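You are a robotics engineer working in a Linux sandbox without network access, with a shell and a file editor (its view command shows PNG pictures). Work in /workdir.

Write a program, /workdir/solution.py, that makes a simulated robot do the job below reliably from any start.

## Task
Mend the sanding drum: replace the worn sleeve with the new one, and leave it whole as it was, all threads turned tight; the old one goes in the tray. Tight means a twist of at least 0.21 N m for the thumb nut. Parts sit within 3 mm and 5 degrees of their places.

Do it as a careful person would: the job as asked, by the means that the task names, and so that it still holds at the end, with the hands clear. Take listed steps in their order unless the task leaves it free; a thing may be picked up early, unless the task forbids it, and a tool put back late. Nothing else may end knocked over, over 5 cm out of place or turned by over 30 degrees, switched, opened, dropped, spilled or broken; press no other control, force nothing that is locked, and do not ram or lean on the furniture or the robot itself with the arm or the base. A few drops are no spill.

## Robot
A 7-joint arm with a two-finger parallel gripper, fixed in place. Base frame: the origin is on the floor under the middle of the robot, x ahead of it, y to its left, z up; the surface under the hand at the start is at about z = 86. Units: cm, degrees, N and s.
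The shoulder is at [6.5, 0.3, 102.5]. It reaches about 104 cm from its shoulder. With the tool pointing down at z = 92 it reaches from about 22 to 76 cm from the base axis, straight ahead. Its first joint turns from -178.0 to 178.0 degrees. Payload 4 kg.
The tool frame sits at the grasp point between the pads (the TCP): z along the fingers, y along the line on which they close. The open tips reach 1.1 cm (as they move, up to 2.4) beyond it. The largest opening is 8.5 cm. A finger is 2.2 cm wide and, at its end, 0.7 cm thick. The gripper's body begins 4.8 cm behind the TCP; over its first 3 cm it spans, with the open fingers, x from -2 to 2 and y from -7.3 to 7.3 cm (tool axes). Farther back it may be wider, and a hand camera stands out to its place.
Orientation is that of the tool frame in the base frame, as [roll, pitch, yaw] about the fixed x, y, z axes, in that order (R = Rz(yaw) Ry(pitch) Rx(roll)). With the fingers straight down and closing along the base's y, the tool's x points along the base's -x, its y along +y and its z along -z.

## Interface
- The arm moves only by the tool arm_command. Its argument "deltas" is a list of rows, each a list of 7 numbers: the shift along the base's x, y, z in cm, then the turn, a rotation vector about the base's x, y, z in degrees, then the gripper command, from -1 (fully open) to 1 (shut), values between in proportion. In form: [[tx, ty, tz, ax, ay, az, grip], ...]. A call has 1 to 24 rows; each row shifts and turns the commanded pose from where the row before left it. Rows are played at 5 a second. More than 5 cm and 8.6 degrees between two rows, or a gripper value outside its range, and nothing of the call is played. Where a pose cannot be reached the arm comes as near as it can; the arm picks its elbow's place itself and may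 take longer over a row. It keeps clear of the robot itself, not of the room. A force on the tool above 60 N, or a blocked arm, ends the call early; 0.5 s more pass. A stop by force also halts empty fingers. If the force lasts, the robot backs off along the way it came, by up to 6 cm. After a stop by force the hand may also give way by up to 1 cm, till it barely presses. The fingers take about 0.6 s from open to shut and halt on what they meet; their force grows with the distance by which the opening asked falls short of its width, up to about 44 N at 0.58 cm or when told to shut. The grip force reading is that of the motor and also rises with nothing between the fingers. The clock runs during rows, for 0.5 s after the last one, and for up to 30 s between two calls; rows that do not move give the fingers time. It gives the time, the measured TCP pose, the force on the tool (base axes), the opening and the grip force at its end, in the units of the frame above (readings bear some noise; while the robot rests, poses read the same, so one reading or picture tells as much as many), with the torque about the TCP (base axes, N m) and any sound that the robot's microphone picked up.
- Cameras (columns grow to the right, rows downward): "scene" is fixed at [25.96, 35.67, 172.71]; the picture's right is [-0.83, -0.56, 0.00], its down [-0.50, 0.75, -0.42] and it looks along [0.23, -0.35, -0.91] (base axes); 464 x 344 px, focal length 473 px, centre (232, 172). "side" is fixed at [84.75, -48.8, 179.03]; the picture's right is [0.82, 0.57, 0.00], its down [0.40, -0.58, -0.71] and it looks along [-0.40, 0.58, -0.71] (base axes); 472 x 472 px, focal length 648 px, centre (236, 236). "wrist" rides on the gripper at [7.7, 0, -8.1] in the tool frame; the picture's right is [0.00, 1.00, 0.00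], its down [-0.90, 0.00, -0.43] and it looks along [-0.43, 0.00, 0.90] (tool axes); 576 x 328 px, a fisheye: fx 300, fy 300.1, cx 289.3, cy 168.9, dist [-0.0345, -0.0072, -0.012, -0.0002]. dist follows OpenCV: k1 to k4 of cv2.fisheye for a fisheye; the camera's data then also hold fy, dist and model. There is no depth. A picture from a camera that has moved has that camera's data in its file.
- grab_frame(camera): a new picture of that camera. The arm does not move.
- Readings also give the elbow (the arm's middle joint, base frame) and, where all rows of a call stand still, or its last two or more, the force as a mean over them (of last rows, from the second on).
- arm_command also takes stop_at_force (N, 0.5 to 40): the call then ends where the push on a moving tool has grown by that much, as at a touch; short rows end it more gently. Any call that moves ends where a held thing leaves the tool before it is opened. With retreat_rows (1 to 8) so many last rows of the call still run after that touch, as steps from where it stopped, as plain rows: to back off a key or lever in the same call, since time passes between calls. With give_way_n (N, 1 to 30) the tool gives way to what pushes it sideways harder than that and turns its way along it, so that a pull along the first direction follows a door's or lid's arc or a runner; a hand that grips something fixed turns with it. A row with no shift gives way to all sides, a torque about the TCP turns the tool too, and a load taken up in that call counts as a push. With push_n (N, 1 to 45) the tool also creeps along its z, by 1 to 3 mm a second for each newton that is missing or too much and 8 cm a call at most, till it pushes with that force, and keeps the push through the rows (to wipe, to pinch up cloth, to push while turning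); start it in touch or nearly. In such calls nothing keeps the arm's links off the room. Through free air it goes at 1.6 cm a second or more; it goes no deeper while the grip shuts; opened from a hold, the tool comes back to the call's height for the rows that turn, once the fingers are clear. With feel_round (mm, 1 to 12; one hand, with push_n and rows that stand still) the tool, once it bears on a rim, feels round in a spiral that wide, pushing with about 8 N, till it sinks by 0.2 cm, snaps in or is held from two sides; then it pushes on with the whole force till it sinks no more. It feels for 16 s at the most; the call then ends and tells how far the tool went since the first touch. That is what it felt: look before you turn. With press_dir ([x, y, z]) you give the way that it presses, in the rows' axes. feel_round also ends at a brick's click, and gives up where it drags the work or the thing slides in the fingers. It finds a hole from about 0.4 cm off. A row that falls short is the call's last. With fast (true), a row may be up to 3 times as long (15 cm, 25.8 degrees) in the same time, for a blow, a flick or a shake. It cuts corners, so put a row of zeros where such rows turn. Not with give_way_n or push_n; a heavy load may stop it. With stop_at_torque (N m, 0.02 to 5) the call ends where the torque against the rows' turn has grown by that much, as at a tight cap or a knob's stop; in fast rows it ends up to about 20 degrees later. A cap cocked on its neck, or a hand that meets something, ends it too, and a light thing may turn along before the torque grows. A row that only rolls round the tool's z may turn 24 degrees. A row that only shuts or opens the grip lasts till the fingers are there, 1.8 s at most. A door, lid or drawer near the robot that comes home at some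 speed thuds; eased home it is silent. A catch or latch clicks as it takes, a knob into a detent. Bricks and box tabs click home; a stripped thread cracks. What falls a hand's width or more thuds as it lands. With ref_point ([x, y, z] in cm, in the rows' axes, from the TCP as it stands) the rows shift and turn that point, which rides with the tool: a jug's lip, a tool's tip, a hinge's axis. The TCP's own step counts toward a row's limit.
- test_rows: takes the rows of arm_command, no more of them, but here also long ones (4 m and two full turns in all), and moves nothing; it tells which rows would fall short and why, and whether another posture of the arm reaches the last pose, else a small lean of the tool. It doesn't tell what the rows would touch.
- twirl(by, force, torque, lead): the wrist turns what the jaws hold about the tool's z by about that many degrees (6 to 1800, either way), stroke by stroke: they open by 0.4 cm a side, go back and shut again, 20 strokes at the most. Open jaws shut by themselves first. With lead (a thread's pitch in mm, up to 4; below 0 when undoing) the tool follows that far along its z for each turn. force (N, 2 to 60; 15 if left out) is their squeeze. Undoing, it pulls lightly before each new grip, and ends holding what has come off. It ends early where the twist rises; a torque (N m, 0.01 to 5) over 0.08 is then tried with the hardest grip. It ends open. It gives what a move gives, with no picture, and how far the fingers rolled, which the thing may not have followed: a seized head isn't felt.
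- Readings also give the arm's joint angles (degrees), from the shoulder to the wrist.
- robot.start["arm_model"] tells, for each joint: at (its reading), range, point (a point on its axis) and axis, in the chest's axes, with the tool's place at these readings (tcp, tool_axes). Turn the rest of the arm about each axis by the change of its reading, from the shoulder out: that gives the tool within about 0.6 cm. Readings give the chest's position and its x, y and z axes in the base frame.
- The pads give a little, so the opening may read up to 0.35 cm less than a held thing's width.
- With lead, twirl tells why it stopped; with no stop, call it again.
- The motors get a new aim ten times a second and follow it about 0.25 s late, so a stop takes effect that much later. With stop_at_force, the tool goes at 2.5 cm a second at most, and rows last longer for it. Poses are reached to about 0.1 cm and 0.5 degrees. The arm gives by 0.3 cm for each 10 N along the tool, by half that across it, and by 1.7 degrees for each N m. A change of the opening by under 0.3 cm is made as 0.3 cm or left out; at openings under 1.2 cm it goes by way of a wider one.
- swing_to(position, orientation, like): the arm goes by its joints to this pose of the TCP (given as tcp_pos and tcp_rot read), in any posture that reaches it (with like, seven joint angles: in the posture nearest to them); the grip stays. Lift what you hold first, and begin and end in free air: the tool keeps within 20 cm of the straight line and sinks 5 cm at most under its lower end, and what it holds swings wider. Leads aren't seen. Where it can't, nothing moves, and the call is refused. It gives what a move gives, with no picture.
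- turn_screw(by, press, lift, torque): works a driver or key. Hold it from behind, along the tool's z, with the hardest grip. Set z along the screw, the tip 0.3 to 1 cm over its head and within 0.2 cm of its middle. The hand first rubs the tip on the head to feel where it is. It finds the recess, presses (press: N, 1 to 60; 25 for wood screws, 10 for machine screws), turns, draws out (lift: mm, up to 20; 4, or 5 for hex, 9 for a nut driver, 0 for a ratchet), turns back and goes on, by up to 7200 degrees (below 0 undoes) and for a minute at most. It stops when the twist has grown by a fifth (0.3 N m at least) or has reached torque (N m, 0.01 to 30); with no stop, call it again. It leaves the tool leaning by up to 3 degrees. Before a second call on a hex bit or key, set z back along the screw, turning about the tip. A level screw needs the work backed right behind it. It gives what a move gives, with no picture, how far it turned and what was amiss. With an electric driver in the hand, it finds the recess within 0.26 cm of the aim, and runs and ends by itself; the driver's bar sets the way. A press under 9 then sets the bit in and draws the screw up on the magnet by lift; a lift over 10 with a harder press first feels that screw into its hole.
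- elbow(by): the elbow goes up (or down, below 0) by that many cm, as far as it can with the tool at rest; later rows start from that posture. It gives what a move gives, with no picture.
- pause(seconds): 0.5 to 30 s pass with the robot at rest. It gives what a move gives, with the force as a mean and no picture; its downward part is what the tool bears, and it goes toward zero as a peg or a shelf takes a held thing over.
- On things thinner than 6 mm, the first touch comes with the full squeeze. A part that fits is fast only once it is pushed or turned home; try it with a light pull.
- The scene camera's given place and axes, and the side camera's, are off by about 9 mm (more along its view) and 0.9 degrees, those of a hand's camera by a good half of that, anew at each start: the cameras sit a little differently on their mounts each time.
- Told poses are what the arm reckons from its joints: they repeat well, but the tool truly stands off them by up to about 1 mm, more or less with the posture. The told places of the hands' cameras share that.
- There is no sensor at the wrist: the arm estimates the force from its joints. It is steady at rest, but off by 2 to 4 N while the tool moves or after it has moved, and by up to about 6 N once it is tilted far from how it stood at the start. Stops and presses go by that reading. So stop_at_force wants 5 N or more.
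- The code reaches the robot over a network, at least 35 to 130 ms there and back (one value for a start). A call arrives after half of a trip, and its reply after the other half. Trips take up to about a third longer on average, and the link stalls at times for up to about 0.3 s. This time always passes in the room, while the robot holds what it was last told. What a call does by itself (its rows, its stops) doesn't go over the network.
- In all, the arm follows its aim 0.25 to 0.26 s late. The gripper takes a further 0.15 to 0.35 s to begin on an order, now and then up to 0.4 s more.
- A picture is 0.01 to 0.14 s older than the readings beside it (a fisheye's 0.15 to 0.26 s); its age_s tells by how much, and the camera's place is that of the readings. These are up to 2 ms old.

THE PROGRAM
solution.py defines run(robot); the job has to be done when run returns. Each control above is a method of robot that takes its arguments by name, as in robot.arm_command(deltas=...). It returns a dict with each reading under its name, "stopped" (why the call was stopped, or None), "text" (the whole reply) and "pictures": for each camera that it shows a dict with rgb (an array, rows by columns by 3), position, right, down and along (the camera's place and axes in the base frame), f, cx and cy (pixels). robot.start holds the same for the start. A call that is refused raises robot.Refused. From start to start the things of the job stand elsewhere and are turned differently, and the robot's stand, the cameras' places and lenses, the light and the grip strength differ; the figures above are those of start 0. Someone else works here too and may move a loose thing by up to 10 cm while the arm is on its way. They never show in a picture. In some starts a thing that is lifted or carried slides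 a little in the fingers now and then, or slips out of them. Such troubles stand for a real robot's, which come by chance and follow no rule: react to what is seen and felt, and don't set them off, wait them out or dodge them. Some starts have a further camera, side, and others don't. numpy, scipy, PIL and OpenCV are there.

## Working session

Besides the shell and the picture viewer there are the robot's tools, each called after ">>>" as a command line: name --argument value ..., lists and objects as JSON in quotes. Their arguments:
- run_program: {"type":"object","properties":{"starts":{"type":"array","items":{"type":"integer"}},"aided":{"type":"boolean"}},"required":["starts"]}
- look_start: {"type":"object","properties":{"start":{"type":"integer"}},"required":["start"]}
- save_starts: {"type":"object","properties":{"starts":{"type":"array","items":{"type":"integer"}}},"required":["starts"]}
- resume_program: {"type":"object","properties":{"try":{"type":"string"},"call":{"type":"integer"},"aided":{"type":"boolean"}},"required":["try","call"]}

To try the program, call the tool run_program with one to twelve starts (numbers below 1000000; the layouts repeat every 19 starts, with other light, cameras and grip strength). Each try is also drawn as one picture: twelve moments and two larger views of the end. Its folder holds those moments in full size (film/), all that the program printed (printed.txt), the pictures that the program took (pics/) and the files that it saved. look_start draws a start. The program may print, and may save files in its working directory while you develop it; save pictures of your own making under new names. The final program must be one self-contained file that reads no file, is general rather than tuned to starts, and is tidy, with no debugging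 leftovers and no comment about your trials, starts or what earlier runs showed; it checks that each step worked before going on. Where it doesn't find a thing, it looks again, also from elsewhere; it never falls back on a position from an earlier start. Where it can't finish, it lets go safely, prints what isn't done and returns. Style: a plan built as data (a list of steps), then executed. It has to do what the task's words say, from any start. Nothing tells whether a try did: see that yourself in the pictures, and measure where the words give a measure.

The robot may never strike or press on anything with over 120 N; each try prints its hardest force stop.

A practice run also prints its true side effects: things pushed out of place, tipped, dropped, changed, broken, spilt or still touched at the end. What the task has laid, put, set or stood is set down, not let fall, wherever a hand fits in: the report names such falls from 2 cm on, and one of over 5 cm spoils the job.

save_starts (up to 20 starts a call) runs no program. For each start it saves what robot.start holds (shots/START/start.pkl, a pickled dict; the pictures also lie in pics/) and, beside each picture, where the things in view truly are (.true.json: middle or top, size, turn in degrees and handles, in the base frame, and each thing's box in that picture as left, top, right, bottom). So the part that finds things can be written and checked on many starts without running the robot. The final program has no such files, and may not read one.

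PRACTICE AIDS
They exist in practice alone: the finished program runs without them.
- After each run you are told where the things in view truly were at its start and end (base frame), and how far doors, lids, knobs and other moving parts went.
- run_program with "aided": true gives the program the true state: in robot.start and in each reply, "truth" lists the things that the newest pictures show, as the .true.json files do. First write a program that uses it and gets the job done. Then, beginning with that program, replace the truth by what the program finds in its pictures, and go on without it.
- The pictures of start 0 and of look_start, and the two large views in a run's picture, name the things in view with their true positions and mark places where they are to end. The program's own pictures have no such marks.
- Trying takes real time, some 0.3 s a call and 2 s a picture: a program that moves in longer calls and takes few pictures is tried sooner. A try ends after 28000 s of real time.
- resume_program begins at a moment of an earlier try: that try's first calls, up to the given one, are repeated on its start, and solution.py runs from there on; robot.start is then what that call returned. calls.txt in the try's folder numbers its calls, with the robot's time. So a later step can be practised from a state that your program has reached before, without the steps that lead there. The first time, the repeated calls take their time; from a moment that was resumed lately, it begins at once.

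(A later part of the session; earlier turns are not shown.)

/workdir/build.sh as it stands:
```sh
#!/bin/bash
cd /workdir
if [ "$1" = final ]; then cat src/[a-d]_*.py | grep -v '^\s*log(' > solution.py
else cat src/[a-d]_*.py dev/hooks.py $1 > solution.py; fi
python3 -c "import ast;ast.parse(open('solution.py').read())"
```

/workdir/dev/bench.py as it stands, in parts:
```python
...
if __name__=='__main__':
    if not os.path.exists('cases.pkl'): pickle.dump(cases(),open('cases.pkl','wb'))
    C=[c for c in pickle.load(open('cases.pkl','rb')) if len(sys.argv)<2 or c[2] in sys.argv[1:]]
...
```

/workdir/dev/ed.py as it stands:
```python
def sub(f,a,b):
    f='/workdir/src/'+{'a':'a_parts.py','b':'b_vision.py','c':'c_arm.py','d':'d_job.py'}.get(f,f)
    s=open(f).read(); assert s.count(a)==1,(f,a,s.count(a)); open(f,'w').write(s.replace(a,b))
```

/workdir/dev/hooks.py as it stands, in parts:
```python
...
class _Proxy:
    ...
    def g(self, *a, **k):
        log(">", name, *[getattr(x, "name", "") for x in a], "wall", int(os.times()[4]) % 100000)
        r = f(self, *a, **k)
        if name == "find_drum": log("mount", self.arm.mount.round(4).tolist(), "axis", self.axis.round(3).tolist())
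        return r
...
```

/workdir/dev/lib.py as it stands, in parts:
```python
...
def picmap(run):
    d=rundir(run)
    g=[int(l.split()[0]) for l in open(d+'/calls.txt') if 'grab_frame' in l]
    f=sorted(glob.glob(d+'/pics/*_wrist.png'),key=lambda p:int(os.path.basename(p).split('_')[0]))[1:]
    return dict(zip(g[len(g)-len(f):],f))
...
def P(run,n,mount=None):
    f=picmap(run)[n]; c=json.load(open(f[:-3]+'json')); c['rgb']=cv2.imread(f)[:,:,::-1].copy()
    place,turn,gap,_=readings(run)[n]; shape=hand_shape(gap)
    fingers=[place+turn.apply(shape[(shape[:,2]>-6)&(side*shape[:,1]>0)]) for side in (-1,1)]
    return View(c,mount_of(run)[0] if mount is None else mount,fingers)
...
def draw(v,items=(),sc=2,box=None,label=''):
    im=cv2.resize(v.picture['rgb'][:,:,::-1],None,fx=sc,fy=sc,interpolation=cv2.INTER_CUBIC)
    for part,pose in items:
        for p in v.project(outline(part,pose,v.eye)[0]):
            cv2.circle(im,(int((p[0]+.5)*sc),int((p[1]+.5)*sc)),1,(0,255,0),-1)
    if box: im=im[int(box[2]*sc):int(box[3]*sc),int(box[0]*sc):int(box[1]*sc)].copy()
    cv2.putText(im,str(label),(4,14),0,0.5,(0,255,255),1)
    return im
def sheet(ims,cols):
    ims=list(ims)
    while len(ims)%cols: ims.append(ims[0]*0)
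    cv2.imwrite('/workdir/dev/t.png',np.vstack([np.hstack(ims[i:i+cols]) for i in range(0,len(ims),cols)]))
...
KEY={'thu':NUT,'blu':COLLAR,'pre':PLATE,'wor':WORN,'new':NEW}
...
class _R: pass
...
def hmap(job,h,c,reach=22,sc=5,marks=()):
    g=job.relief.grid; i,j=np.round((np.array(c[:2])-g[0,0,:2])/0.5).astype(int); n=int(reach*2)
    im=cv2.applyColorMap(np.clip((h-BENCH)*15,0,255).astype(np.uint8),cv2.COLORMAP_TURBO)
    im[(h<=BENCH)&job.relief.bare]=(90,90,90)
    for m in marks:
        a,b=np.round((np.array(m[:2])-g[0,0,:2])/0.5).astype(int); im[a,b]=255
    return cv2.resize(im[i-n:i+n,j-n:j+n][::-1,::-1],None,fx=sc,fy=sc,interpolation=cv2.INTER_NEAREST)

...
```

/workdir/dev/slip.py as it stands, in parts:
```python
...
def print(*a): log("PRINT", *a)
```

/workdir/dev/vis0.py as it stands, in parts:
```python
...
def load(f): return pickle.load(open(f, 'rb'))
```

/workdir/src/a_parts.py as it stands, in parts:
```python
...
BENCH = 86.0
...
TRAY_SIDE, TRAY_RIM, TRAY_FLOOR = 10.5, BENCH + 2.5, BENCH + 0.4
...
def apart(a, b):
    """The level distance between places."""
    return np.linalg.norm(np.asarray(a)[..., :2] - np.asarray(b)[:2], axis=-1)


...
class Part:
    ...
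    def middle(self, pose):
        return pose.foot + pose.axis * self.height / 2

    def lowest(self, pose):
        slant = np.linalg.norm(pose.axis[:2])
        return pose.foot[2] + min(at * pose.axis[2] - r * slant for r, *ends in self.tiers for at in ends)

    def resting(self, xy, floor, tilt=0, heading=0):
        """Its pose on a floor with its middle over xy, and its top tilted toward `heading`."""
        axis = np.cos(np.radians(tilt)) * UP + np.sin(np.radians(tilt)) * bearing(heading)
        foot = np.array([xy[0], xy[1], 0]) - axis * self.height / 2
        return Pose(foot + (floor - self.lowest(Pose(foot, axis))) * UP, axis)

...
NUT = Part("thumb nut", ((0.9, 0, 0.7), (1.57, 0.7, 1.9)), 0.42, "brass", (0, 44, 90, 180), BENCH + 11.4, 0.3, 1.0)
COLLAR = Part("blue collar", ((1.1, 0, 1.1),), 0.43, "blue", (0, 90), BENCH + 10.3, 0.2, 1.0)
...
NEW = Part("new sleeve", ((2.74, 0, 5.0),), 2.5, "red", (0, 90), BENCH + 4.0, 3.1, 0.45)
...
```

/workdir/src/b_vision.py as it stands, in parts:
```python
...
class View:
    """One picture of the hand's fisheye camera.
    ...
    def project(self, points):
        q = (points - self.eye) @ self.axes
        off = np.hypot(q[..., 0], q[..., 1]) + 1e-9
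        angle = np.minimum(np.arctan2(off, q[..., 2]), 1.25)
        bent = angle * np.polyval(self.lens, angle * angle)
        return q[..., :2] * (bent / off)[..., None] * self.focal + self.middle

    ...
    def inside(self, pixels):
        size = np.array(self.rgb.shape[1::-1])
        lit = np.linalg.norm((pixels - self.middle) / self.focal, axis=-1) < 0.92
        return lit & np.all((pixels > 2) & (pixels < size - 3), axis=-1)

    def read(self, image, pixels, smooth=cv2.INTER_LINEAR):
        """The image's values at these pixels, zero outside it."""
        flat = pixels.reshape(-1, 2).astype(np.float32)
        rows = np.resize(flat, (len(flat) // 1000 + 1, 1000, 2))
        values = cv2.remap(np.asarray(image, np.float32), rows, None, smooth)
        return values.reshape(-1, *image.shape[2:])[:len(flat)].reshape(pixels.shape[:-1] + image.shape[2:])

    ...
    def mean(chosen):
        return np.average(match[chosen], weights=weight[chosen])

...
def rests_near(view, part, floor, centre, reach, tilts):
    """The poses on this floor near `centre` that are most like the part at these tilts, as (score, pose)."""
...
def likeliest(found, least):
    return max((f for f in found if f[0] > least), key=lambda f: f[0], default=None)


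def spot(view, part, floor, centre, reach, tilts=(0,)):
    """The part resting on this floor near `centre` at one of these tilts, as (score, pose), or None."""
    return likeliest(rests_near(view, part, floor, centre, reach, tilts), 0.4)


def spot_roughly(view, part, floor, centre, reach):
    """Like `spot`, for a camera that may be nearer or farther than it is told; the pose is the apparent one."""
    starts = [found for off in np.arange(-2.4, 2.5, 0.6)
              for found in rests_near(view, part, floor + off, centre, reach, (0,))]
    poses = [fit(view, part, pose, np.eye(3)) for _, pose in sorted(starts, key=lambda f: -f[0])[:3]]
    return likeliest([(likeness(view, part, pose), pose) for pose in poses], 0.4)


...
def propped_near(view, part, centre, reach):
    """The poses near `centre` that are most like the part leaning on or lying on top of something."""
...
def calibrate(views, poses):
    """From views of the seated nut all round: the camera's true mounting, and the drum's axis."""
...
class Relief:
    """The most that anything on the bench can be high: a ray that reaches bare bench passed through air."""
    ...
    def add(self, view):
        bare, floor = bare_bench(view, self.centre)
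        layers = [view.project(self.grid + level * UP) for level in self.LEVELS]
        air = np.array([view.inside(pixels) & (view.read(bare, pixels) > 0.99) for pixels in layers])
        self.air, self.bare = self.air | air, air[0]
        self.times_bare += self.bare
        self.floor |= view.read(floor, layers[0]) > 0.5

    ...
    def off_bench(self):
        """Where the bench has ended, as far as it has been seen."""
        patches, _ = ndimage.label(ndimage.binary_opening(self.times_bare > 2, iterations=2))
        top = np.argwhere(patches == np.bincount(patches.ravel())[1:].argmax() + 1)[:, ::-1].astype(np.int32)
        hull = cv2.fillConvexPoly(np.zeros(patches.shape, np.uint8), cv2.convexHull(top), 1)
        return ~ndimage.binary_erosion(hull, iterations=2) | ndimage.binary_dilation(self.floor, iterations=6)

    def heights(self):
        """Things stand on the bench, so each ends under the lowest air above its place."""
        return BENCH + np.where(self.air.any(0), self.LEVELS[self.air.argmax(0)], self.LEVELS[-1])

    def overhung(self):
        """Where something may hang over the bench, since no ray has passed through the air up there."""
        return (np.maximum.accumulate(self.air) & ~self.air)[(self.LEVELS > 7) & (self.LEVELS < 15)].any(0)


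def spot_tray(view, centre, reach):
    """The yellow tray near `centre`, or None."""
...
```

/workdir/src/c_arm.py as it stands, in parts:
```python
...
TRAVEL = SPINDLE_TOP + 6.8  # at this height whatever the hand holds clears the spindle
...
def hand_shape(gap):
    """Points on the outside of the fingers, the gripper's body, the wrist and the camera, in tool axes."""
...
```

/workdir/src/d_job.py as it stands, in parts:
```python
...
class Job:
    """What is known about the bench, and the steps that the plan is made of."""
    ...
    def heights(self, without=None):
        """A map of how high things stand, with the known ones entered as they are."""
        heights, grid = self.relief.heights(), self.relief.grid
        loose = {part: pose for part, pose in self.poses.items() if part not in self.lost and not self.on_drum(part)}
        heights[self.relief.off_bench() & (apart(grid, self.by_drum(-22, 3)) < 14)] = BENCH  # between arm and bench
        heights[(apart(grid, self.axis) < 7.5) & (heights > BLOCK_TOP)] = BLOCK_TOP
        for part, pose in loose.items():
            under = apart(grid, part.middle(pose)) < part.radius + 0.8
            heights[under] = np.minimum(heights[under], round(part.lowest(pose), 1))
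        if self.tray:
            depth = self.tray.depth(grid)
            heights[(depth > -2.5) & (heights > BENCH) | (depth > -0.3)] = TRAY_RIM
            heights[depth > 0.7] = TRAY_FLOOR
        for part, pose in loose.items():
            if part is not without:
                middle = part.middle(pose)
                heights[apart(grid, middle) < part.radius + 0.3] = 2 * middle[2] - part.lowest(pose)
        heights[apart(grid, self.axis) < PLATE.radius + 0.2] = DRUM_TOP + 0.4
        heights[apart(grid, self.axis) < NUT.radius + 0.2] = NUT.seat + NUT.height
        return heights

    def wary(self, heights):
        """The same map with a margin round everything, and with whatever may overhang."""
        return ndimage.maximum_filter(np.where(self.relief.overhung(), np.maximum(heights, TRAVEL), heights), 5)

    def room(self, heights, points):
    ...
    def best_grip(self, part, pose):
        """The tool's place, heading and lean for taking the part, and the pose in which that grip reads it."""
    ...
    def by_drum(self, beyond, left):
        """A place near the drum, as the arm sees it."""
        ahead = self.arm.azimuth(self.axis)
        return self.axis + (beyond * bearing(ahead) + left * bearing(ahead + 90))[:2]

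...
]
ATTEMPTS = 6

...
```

```bash
cd /workdir; ./build.sh final; cd dev; cat >> lib.py <<'EOF'

def PF(run,n,mount=np.zeros(6),gap=4.0):
    """View of a final-build run (no log): the hand's pose is taken from the camera's."""
    f=picmap(run)[n]; c=json.load(open(f[:-3]+'json')); c['rgb']=cv2.imread(f)[:,:,::-1].copy()
    cam=np.column_stack([c[k] for k in ('right','down','along')]); rel=np.array([[0,1,0],[-.9,0,-.43],[-.43,0,.9]]).T
    turn=Rotation.from_matrix(cam@np.linalg.inv(rel)); place=np.array(c['position'])-turn.apply([7.7,0,-8.1]); shape=hand_shape(gap)
    v=View(c,mount,[place+turn.apply(shape[(shape[:,2]>-6)&(side*shape[:,1]>0)]) for side in (-1,1)]); v.tcp=place
    return v
def rebuildF(run,upto,axis):
    r=_R(); r.start=pickle.load(open('/workdir/shots/1/start.pkl','rb')); job=Job(r)
    ns=[n for n in picmap(run) if 7<=n<=21]; views=[PF(run,n,gap=8.5) for n in ns]
    poses=[spot_roughly(v,NUT,NUT.seat,np.array([*axis,0]),3)[1] for v in views]
    m,job.axis,_=calibrate(views,poses); job.arm.mount=m; job.relief=Relief(job.axis)
    for n in picmap(run):
        if n<=upto:
            v=PF(run,n,m,8.5 if n<33 else 4)
            if n<24 or abs(v.axes[2,2])>0.995 and v.eye[2]>112:
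                job.relief.add(v)
                if n>18: job.tray=spot_tray(v,v.eye[:2],26) or job.tray
    return job
EOF
cat > t40.py <<'EOF'
from lib import *
run='032_start118'; job=rebuildF(run,250,(52.4,-2)); m=job.arm.mount; print(m,job.axis,job.tray)
v=PF(run,250,m); s=spot(v,COLLAR,BENCH,v.eye,22); print(s); job.poses[COLLAR]=s[1]
job.poses[NUT]=spot(v,NUT,BENCH,v.eye,22)[1]; print(job.poses[NUT])
h=job.heights(without=COLLAR)
try: print(job.best_grip(COLLAR,s[1]))
except Trouble as e: print(e)
c=s[1].foot
a=[hmap(job,x,c,reach=18,marks=[c]) for x in (h,job.wary(h),BENCH+10*job.relief.off_bench())]
im=draw(v,[(COLLAR,s[1])],sc=1); im=cv2.resize(im,(632,360))
cv2.imwrite('t.png',np.vstack([np.hstack(a),np.hstack([im,np.zeros((360,448,3),np.uint8)])]))
EOF
python3 t40.py
```

```text
[-0.39 -0.28  0.3   0.04  0.34 -0.02] [52.36 -2.06] Tray(middle=array([54.71, 11.44]), heading=64.53665161132812)
(np.float64(0.8028308119706433), Pose(foot=array([39.76, 24.66, 86.  ]), axis=array([0., 0., 1.])))
Pose(foot=array([48.82, 24.01, 86.  ]), axis=array([0., 0., 1.]))
there is no room for the hand at the blue collarTraceback (most recent call last):
  File "/workdir/dev/t40.py", line 11, in <module>
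    cv2.imwrite('t.png',np.vstack([np.hstack(a),np.hstack([im,np.zeros((360,448,3),np.uint8)])]))
                        ~~~~~~~~~^^^^^^^^^^^^^^^^^^^^^^^^^^^^^^^^^^^^^^^^^^^^^^^^^^^^^^^^^^^^^^^
    return _nx.concatenate(arrs, 0, dtype=dtype, casting=casting)
           ~~~~~~~~~~~~~~~^^^^^^^^^^^^^^^^^^^^^^^^^^^^^^^^^^^^^^^
ValueError: all the input array dimensions except for the concatenation axis must match exactly, but along dimension 1, the array at index 0 has size 1020 and the array at index 1 has size 1080
```

View /workdir/dev/t.png

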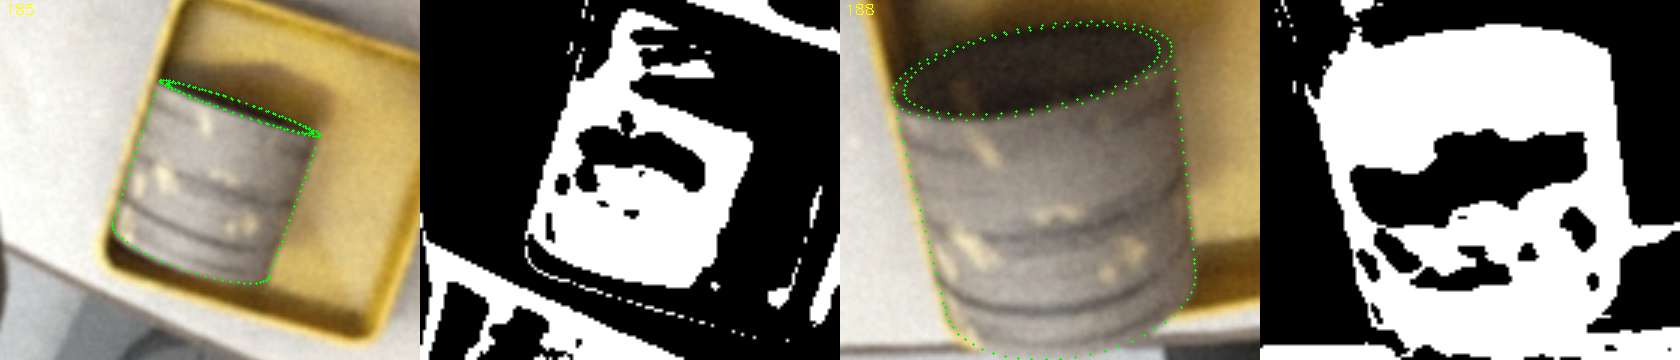

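```bash
cd /workdir/dev; sed -i 's/^cv2.imwrite.*/top=np.hstack(a); cv2.imwrite("t.png",np.vstack([top,np.hstack([im,np.zeros((360,top.shape[1]-632,3),np.uint8)])]))/' t40.py; python3 t40.py
```

```text
[-0.39 -0.28  0.3   0.04  0.34 -0.02] [52.36 -2.06] Tray(middle=array([54.71, 11.44]), heading=64.53665161132812)
(np.float64(0.8028308119706433), Pose(foot=array([39.76, 24.66, 86.  ]), axis=array([0., 0., 1.])))
Pose(foot=array([48.82, 24.01, 86.  ]), axis=array([0., 0., 1.]))
there is no room for the hand at the blue collar
```

View /workdir/dev/t.png

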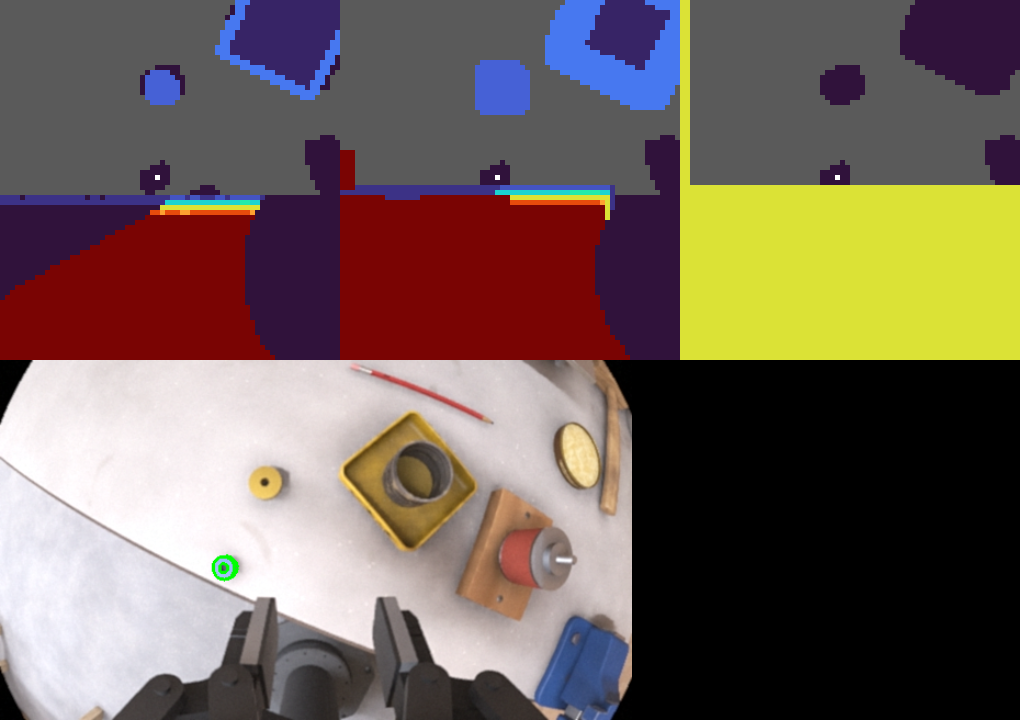

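```bash
cd /workdir/dev; cat > t41.py <<'EOF'
from lib import *
from multiprocessing import Pool
def gap(job,h,thr,dil):
    off=job.relief.off_bench(); grid=job.relief.grid
    brink=tuple(ndimage.distance_transform_edt(off,return_distances=False,return_indices=True))
    covered=ndimage.maximum_filter(ndimage.binary_opening((h>thr)&~off,iterations=2),dil)
    to_arm=apart(grid,job.arm.shoulder)
    return off&(to_arm<to_arm[brink])&~covered[brink]
def one(run):
    c=json.load(open(picmap(run)[23][:-3]+'json')); ax=np.array(c['position'][:2])
    v=PF(run,21,gap=8.5); ax=v.tcp[:2]
    out=[]
    for upto in (38,240):
        job=rebuildF(run,upto,ax); h=job.heights(); g=job.relief.grid; d=g[...,:2]-job.axis
        vice=(d[...,0]>-24)&(d[...,0]<-3)&(d[...,1]>-31)&(d[...,1]<-15.5)
        front=(d[...,0]>-22)&(d[...,0]<-16)&(d[...,1]>-8)&(d[...,1]<32)
        G=[gap(job,h,*a) for a in ((BENCH+6,17),(BENCH+2.6,17),(BENCH+5.1,25))]
        out.append([(int((x&vice).sum()),round(float((x|(h<=BENCH))[front].mean()),2)) for x in G])
        if upto==38:
            im=cv2.applyColorMap(np.clip((h-BENCH)*15,0,255).astype(np.uint8),cv2.COLORMAP_TURBO); im[G[0]]=(0,200,0); im[vice]=im[vice]//2+120
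            im=cv2.resize(im[::-1,::-1],None,fx=1.5,fy=1.5,interpolation=cv2.INTER_NEAREST)
    return run,out,im
if __name__=='__main__':
    runs=[d.split('/')[-1] for d in sorted(glob.glob('/workdir/runs/028_*')+glob.glob('/workdir/runs/032_*'))]
    R=Pool(2).map(one,runs)
    for r in R: print(r[0],r[1])
    sheet([r[2] for r in R],6)
EOF
OMP_NUM_THREADS=1 python3 t41.py
```

```text
multiprocessing.pool.RemoteTraceback: 
"""
Traceback (most recent call last):
  File "/workdir/dev/t41.py", line 10, in one
    c=json.load(open(picmap(run)[23][:-3]+'json')); ax=np.array(c['position'][:2])
                     ~~~~~~~~~~~^^^^
KeyError: 23
"""

The above exception was the direct cause of the following exception:

Traceback (most recent call last):
  File "/workdir/dev/t41.py", line 25, in <module>
    R=Pool(2).map(one,runs)
KeyError: 23
```

View /workdir/dev/t.png

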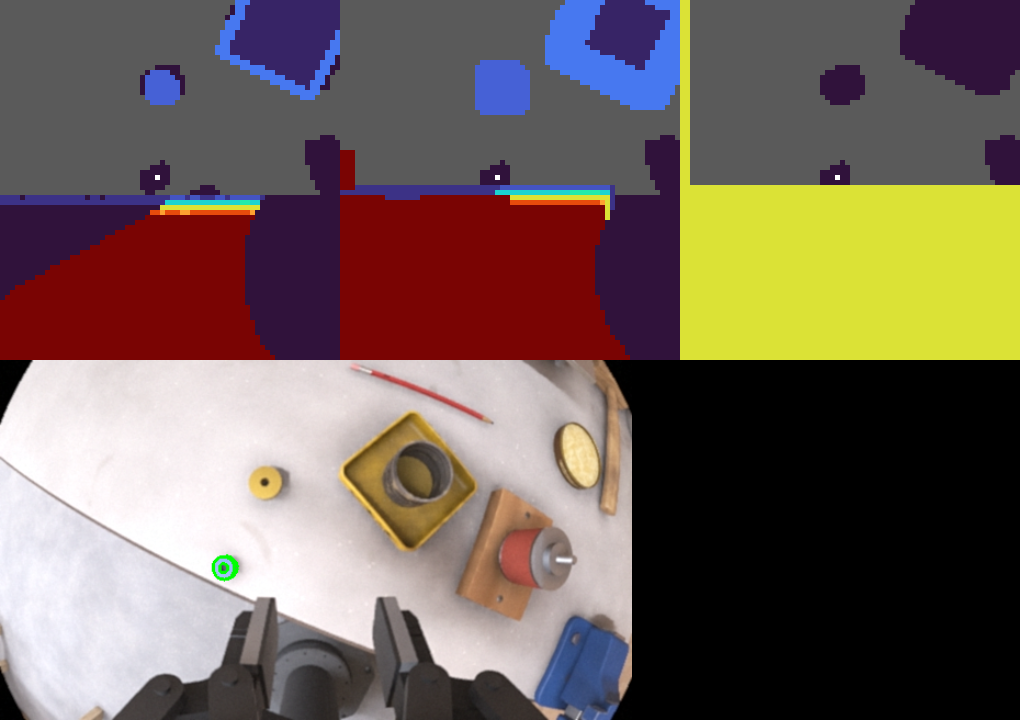

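```bash
cd /workdir/dev; python3 - <<'EOF'
s=open('t41.py').read()
s=s.replace("""    c=json.load(open(picmap(run)[23][:-3]+'json')); ax=np.array(c['position'][:2])
    v=PF(run,21,gap=8.5); ax=v.tcp[:2]
""","""    ax=PF(run,list(picmap(run))[9],gap=8.5).tcp[:2]
""")
open('t41.py','w').write(s)
s=open('lib.py').read()
s=s.replace("ns=[n for n in picmap(run) if 7<=n<=21]","ns=list(picmap(run))[2:10]").replace("if n<24 or abs(v.axes[2,2])>0.995 and v.eye[2]>112:\n                job.relief.add(v)\n                if n>18: job.tray=spot_tray(v,v.eye[:2],26) or","if n<=ns[-1] or abs(v.axes[2,2])>0.995 and v.eye[2]>112:\n                job.relief.add(v)\n                if n>ns[-1]: job.tray=spot_tray(v,v.eye[:2],26) or")
open('lib.py','w').write(s)
EOF
OMP_NUM_THREADS=1 python3 t41.py 2>&1 | tail -30
```

```text
028_start100 [[(0, 1.0), (0, 1.0), (0, 1.0)], [(0, 1.0), (0, 1.0), (0, 1.0)]]
028_start101 [[(0, 1.0), (0, 1.0), (0, 1.0)], [(0, 1.0), (0, 1.0), (0, 1.0)]]
028_start102 [[(0, 1.0), (0, 1.0), (0, 1.0)], [(0, 1.0), (0, 1.0), (0, 1.0)]]
028_start103 [[(0, 1.0), (0, 1.0), (0, 1.0)], [(0, 1.0), (0, 1.0), (0, 1.0)]]
028_start104 [[(0, 1.0), (0, 1.0), (0, 1.0)], [(0, 1.0), (0, 1.0), (0, 1.0)]]
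028_start105 [[(0, 1.0), (0, 1.0), (0, 1.0)], [(0, 1.0), (0, 1.0), (0, 1.0)]]
028_start106 [[(0, 1.0), (0, 1.0), (0, 1.0)], [(0, 1.0), (0, 1.0), (0, 1.0)]]
028_start107 [[(0, 1.0), (0, 1.0), (0, 1.0)], [(0, 1.0), (0, 1.0), (0, 1.0)]]
028_start108 [[(0, 1.0), (0, 1.0), (0, 1.0)], [(0, 1.0), (0, 1.0), (0, 1.0)]]
028_start109 [[(0, 1.0), (0, 1.0), (0, 1.0)], [(0, 1.0), (0, 1.0), (0, 1.0)]]
028_start110 [[(0, 1.0), (0, 1.0), (0, 1.0)], [(0, 1.0), (0, 1.0), (0, 1.0)]]
028_start111 [[(0, 1.0), (0, 1.0), (0, 1.0)], [(0, 1.0), (0, 1.0), (0, 1.0)]]
032_start112 [[(0, 1.0), (0, 1.0), (0, 1.0)], [(0, 1.0), (0, 1.0), (0, 1.0)]]
032_start113 [[(0, 1.0), (0, 1.0), (0, 1.0)], [(0, 1.0), (0, 1.0), (0, 1.0)]]
032_start114 [[(0, 1.0), (0, 1.0), (0, 1.0)], [(0, 1.0), (0, 1.0), (0, 1.0)]]
032_start115 [[(0, 1.0), (0, 1.0), (0, 1.0)], [(0, 1.0), (0, 1.0), (0, 1.0)]]
032_start116 [[(0, 1.0), (0, 0.98), (0, 0.93)], [(0, 1.0), (0, 0.98), (0, 0.93)]]
032_start117 [[(0, 1.0), (0, 1.0), (0, 1.0)], [(0, 1.0), (0, 1.0), (0, 1.0)]]
032_start118 [[(0, 1.0), (0, 1.0), (0, 1.0)], [(0, 1.0), (0, 1.0), (0, 1.0)]]
032_start119 [[(0, 1.0), (0, 1.0), (0, 1.0)], [(0, 1.0), (0, 1.0), (0, 1.0)]]
032_start120 [[(0, 1.0), (0, 1.0), (0, 1.0)], [(0, 1.0), (0, 1.0), (0, 1.0)]]
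032_start121 [[(0, 1.0), (0, 1.0), (0, 1.0)], [(0, 1.0), (0, 1.0), (0, 1.0)]]
032_start122 [[(0, 1.0), (0, 1.0), (0, 1.0)], [(0, 1.0), (0, 1.0), (0, 1.0)]]
032_start123 [[(0, 1.0), (0, 1.0), (0, 1.0)], [(0, 1.0), (0, 1.0), (0, 1.0)]]
```

View /workdir/dev/t.png

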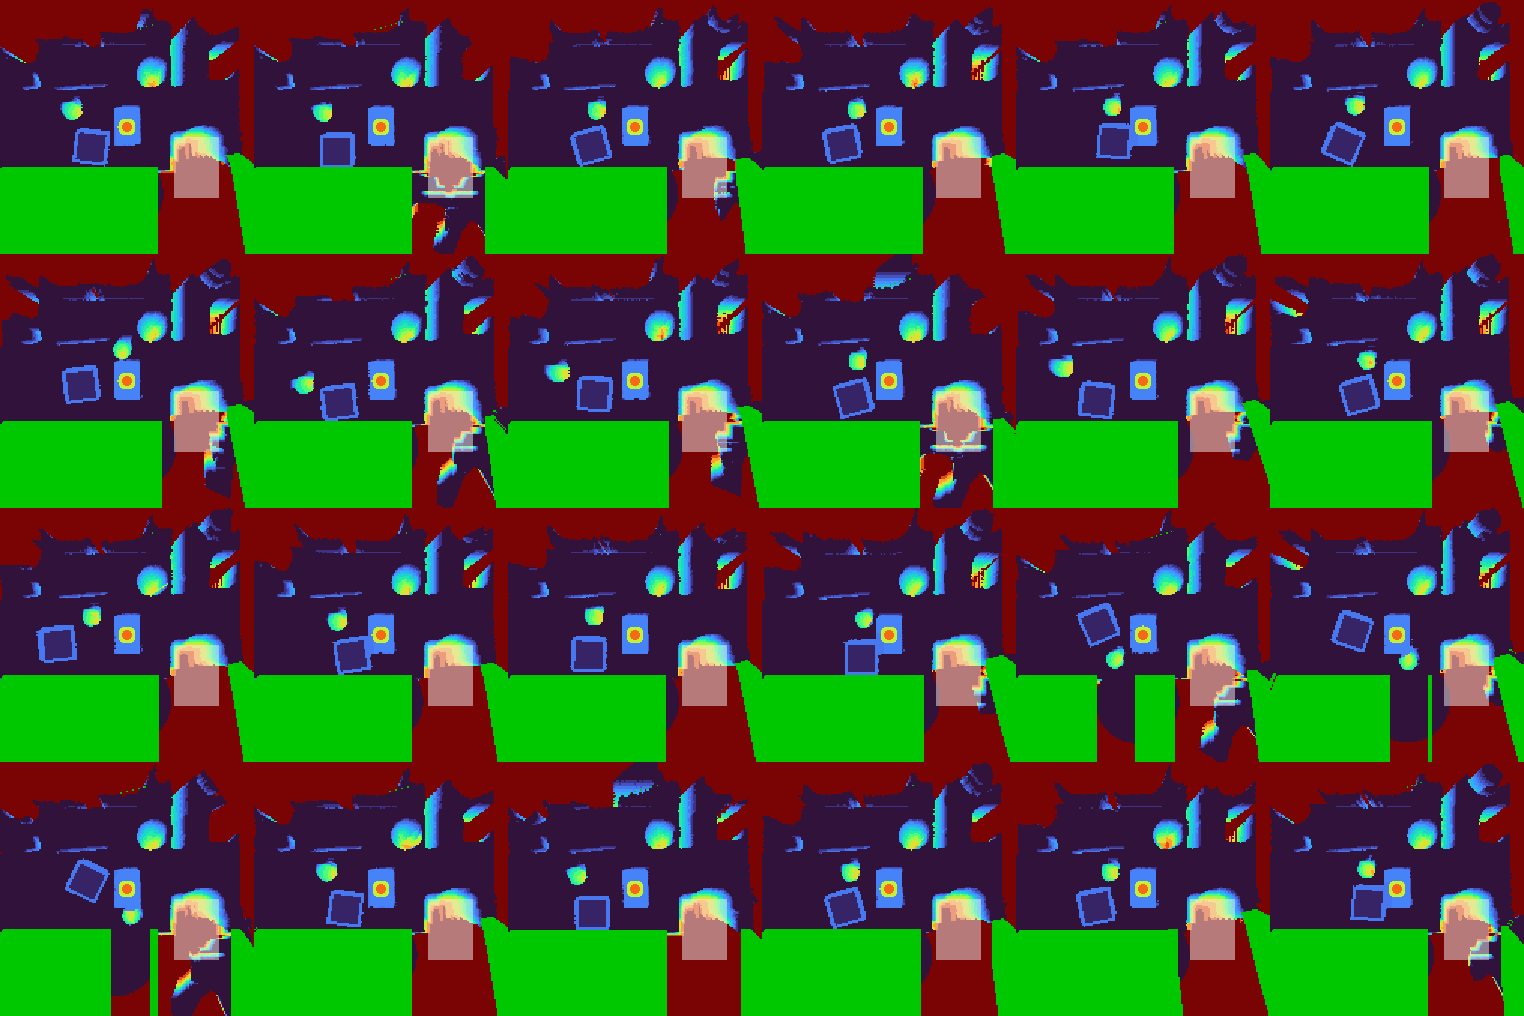

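```bash
cd /workdir/dev; cat > fix34.py <<'EOF'
from ed import sub
sub('d', '''        heights[self.relief.off_bench() & (apart(grid, self.by_drum(-22, 3)) < 14)] = BENCH  # between arm and bench
''', '')
sub('d', '''        if self.tray:
            depth = self.tray.depth(grid)
            heights[(depth > -2.5) & (heights > BENCH) | (depth > -0.3)] = TRAY_RIM
            heights[depth > 0.7] = TRAY_FLOOR
''', '''        depth = self.tray.depth(grid)
        heights[(depth > -2.5) & (heights > BENCH)] = TRAY_RIM
        heights[self.relief.gap(heights, self.arm.shoulder)] = BENCH
        heights[depth > -0.3] = TRAY_RIM
        heights[depth > 0.7] = TRAY_FLOOR
''')
sub('b', '''    def heights(self):
''', '''    def gap(self, heights, shoulder):
        """The gap between the arm and the bench, but for where something bulky at the brink may reach over it."""
        off, to_arm = self.off_bench(), apart(self.grid, shoulder)
        brink = tuple(ndimage.distance_transform_edt(off, return_distances=False, return_indices=True))
        bulky = ndimage.binary_opening((heights > BENCH + 6) & ~off, iterations=2)
        return off & (to_arm < to_arm[brink]) & ~ndimage.maximum_filter(bulky, 15)[brink]

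    def heights(self):
''')
sub('d', 'ATTEMPTS = 6', 'ATTEMPTS = 8')
EOF
python3 fix34.py; python3 t40.py; cat > t42.py <<'EOF'
from lib import *
from multiprocessing import Pool
def one(run):
    ax=PF(run,list(picmap(run))[9],gap=8.5).tcp[:2]
    job=rebuildF(run,38,ax)
    for n in list(picmap(run))[12:15]:
        v=PF(run,n,job.arm.mount,8.5); s=spot(v,NEW,BENCH,v.eye,28)
        if s: job.poses[NEW]=s[1]; break
    h=job.heights(); g=job.relief.grid; d=g[...,:2]-job.axis
    vice=(d[...,0]>-24)&(d[...,0]<-3)&(d[...,1]>-31)&(d[...,1]<-15.5)
    front=(d[...,0]>-22)&(d[...,0]<-16)&(d[...,1]>-10)&(d[...,1]<32)
    return run[4:],int((vice&(h<job.relief.heights())).sum()),round(float((h<=BENCH)[front].mean()),2)
if __name__=='__main__':
    runs=[d.split('/')[-1] for d in sorted(glob.glob('/workdir/runs/028_*')+glob.glob('/workdir/runs/032_*')+glob.glob('/workdir/runs/024_*'))]
    print(Pool(2).map(one,runs))
EOF
OMP_NUM_THREADS=1 python3 t42.py 2>&1 | tail -5
```

```text
[-0.39 -0.28  0.3   0.04  0.34 -0.02] [52.36 -2.06] Tray(middle=array([54.71, 11.44]), heading=64.53665161132812)
(np.float64(0.8028308119706433), Pose(foot=array([39.76, 24.66, 86.  ]), axis=array([0., 0., 1.])))
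Pose(foot=array([48.82, 24.01, 86.  ]), axis=array([0., 0., 1.]))
[array([40.24, 24.71, 88.85]), np.float64(186.13896306174163), 16, Pose(foot=array([39.76, 24.66, 86.  ]), axis=array([0., 0., 1.]))]
    return self._map_async(func, iterable, mapstar, chunksize).get()
           ~~~~~~~~~~~~~~~~~~~~~~~~~~~~~~~~~~~~~~~~~~~~~~~~~~~~~~~^^
    raise self._value
TypeError: 'NoneType' object is not subscriptable
```

```bash
cd /workdir/dev; sed -i 's/^    ax=PF(run,list(picmap(run))\[9\],gap=8.5).tcp\[:2\]\n    job/XX/' t42.py; python3 - <<'EOF'
s=open('t42.py').read()
s=s.replace("    job=rebuildF(run,38,ax)\n","    try: job=rebuildF(run,38,ax)\n    except TypeError: return run\n    if job.tray is None: return run\n")
open('t42.py','w').write(s)
EOF
OMP_NUM_THREADS=1 python3 t42.py 2>&1 | tail -5
```

```text
[('start1011', 0, 1.0), '024_start1026', ('start1027', 0, 1.0), ('start1029', 0, 1.0), ('start1033', 0, 1.0), ('start1040', 0, 1.0), ('start1048', 0, 1.0), ('start1051', 0, 1.0), ('start1053', 0, 1.0), ('start1067', 0, 1.0), ('start1071', 0, 1.0), ('start35', 5, 1.0), ('start100', 0, 1.0), ('start101', 0, 1.0), ('start102', 0, 1.0), ('start103', 0, 1.0), ('start104', 0, 1.0), ('start105', 0, 1.0), ('start106', 0, 1.0), ('start107', 0, 1.0), ('start108', 0, 1.0), ('start109', 0, 1.0), ('start110', 0, 1.0), ('start111', 0, 1.0), ('start112', 0, 1.0), ('start113', 0, 1.0), ('start114', 0, 1.0), ('start115', 0, 1.0), ('start116', 0, 1.0), ('start117', 0, 1.0), ('start118', 0, 1.0), ('start119', 0, 1.0), ('start120', 0, 1.0), ('start121', 0, 1.0), ('start122', 0, 1.0), ('start123', 0, 1.0)]
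```

View /workdir/dev/t.png

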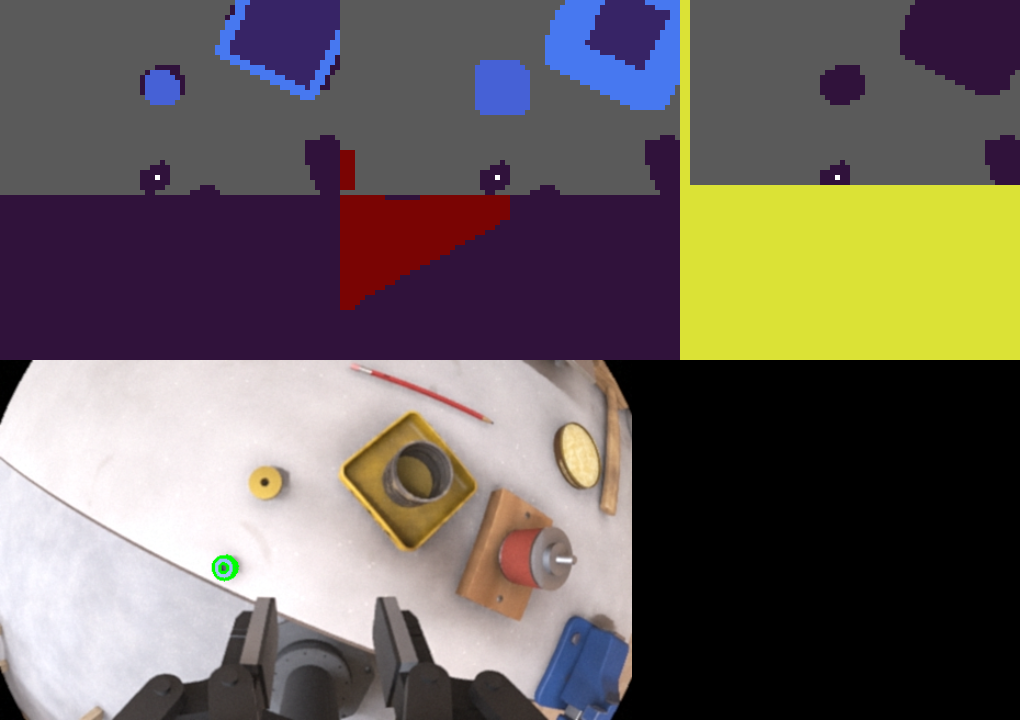

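```bash
cd /workdir/dev; cat > fix34b.py <<'EOF'
from ed import sub
sub('d', '''        return ndimage.maximum_filter(np.where(self.relief.overhung(), np.maximum(heights, TRAVEL), heights), 5)
''', '''        overhung = self.relief.overhung() & ~self.relief.gap(heights, self.arm.shoulder)
        return ndimage.maximum_filter(np.where(overhung, np.maximum(heights, TRAVEL), heights), 5)
''')
EOF
python3 fix34b.py; python3 t40.py | tail -1; OMP_NUM_THREADS=1 python3 bench.py
```

```text
[array([39.76, 24.66, 88.64]), np.float64(36.13896306174164), 0, Pose(foot=array([39.76, 24.66, 86.  ]), axis=array([0., 0., 1.]))]
thu near 10 good 5 mean 0.66 t 4.6 bad: ['017_16:346(90) 0.66!', '017_8:98(90) 0.45', '018_25:94(90) 0.49!', '019_41:308(90) 0.59!', '027_44:481(90) 0.5!']
thu far 5 good 2 mean 0.62 t 11.3 bad: ['017_16:349(90) 0.58!', '017_8:92(90) 0.68!', '018_25:88(90) 0.16!']
blu near 2 good 1 mean 0.61 t 2.3 bad: ['018_29:190(90) 0.57']
blu far 2 good 2 mean 0.61 t 7.3 bad: []
pre near 1 good 1 mean 0.78 t 3.5 bad: []
pre far 1 good 0 mean 0.81 t 12.4 bad: ['018_30:355(23) 0.81!']
wor near 7 good 5 mean 0.71 t 2.2 bad: ['026_21:175(90) 0.48', '027_50:188(90) 0.58']
wor far 7 good 1 mean 0.64 t 7.3 bad: ['018_21:181(90) 0.65!', '026_21:172(90) 0.49!', '026_27:195(90) 0.58!', '027_47:209(90) 0.68!', '027_50:180(90) 0.65!', '027_52:174(90) 0.73!']
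```

```bash
cd /workdir/dev; cat > t43.py <<'EOF'
from bench import *
def two(a):
    run,n,k,c,t,near=a; part=KEY[k]; v=P(run,n)
    if not v.inside(v.project(c)) or v.read(v.open,v.project(c)[None])[0]<.5: return None
    low=c[2]-part.middle(part.resting(c,0,t))[2]; floor=TRAY_FLOOR if 86.25<low<86.8 else BENCH
    xy=c+[.4,-.3,0] if near else c+[4,3,0]; reach=1.5 if near else 22
    f=rests_near(v,part,floor,xy,reach,part.rests)
    if not likeliest(f,.72): f+=propped_near(v,part,xy,reach)
    s,p=max(f,key=lambda f:f[0])
    ok=apart(part.middle(p),c)<(.5 if near else 1.2) and min(abs(p.tilt-t),abs(180-p.tilt-t) if part.plain else 99)<15
    if ok and s>.6: return None
    px=v.project(c); half=int(np.linalg.norm(v.project(c+v.axes[:,0]*part.radius*2.2)-px)); sc=110/half
    im=draw(v,[(part,p)],sc=sc); im=cv2.copyMakeBorder(im,110,110,110,110,0); x,y=(px*sc).astype(int); im=im[y:y+220,x:x+220].copy()
    cv2.putText(im,f"{run[:3]}_{run[9:]}:{n} {s:.2f} t{p.tilt:.0f} d{apart(part.middle(p),c):.1f}",(2,12),0,.42,(255,0,255),1)
    cv2.putText(im,f"low {low:.1f} found {part.lowest(p):.1f}",(2,214),0,.42,(255,0,255),1)
    return im
if __name__=='__main__':
    C=[c for c in pickle.load(open('cases.pkl','rb')) if len(sys.argv)<2 or c[2] in sys.argv[1:]]
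    sheet([x for x in Pool(2).map(two,C) if x is not None],6)
EOF
OMP_NUM_THREADS=1 python3 t43.py
```

```text
(no output)
```

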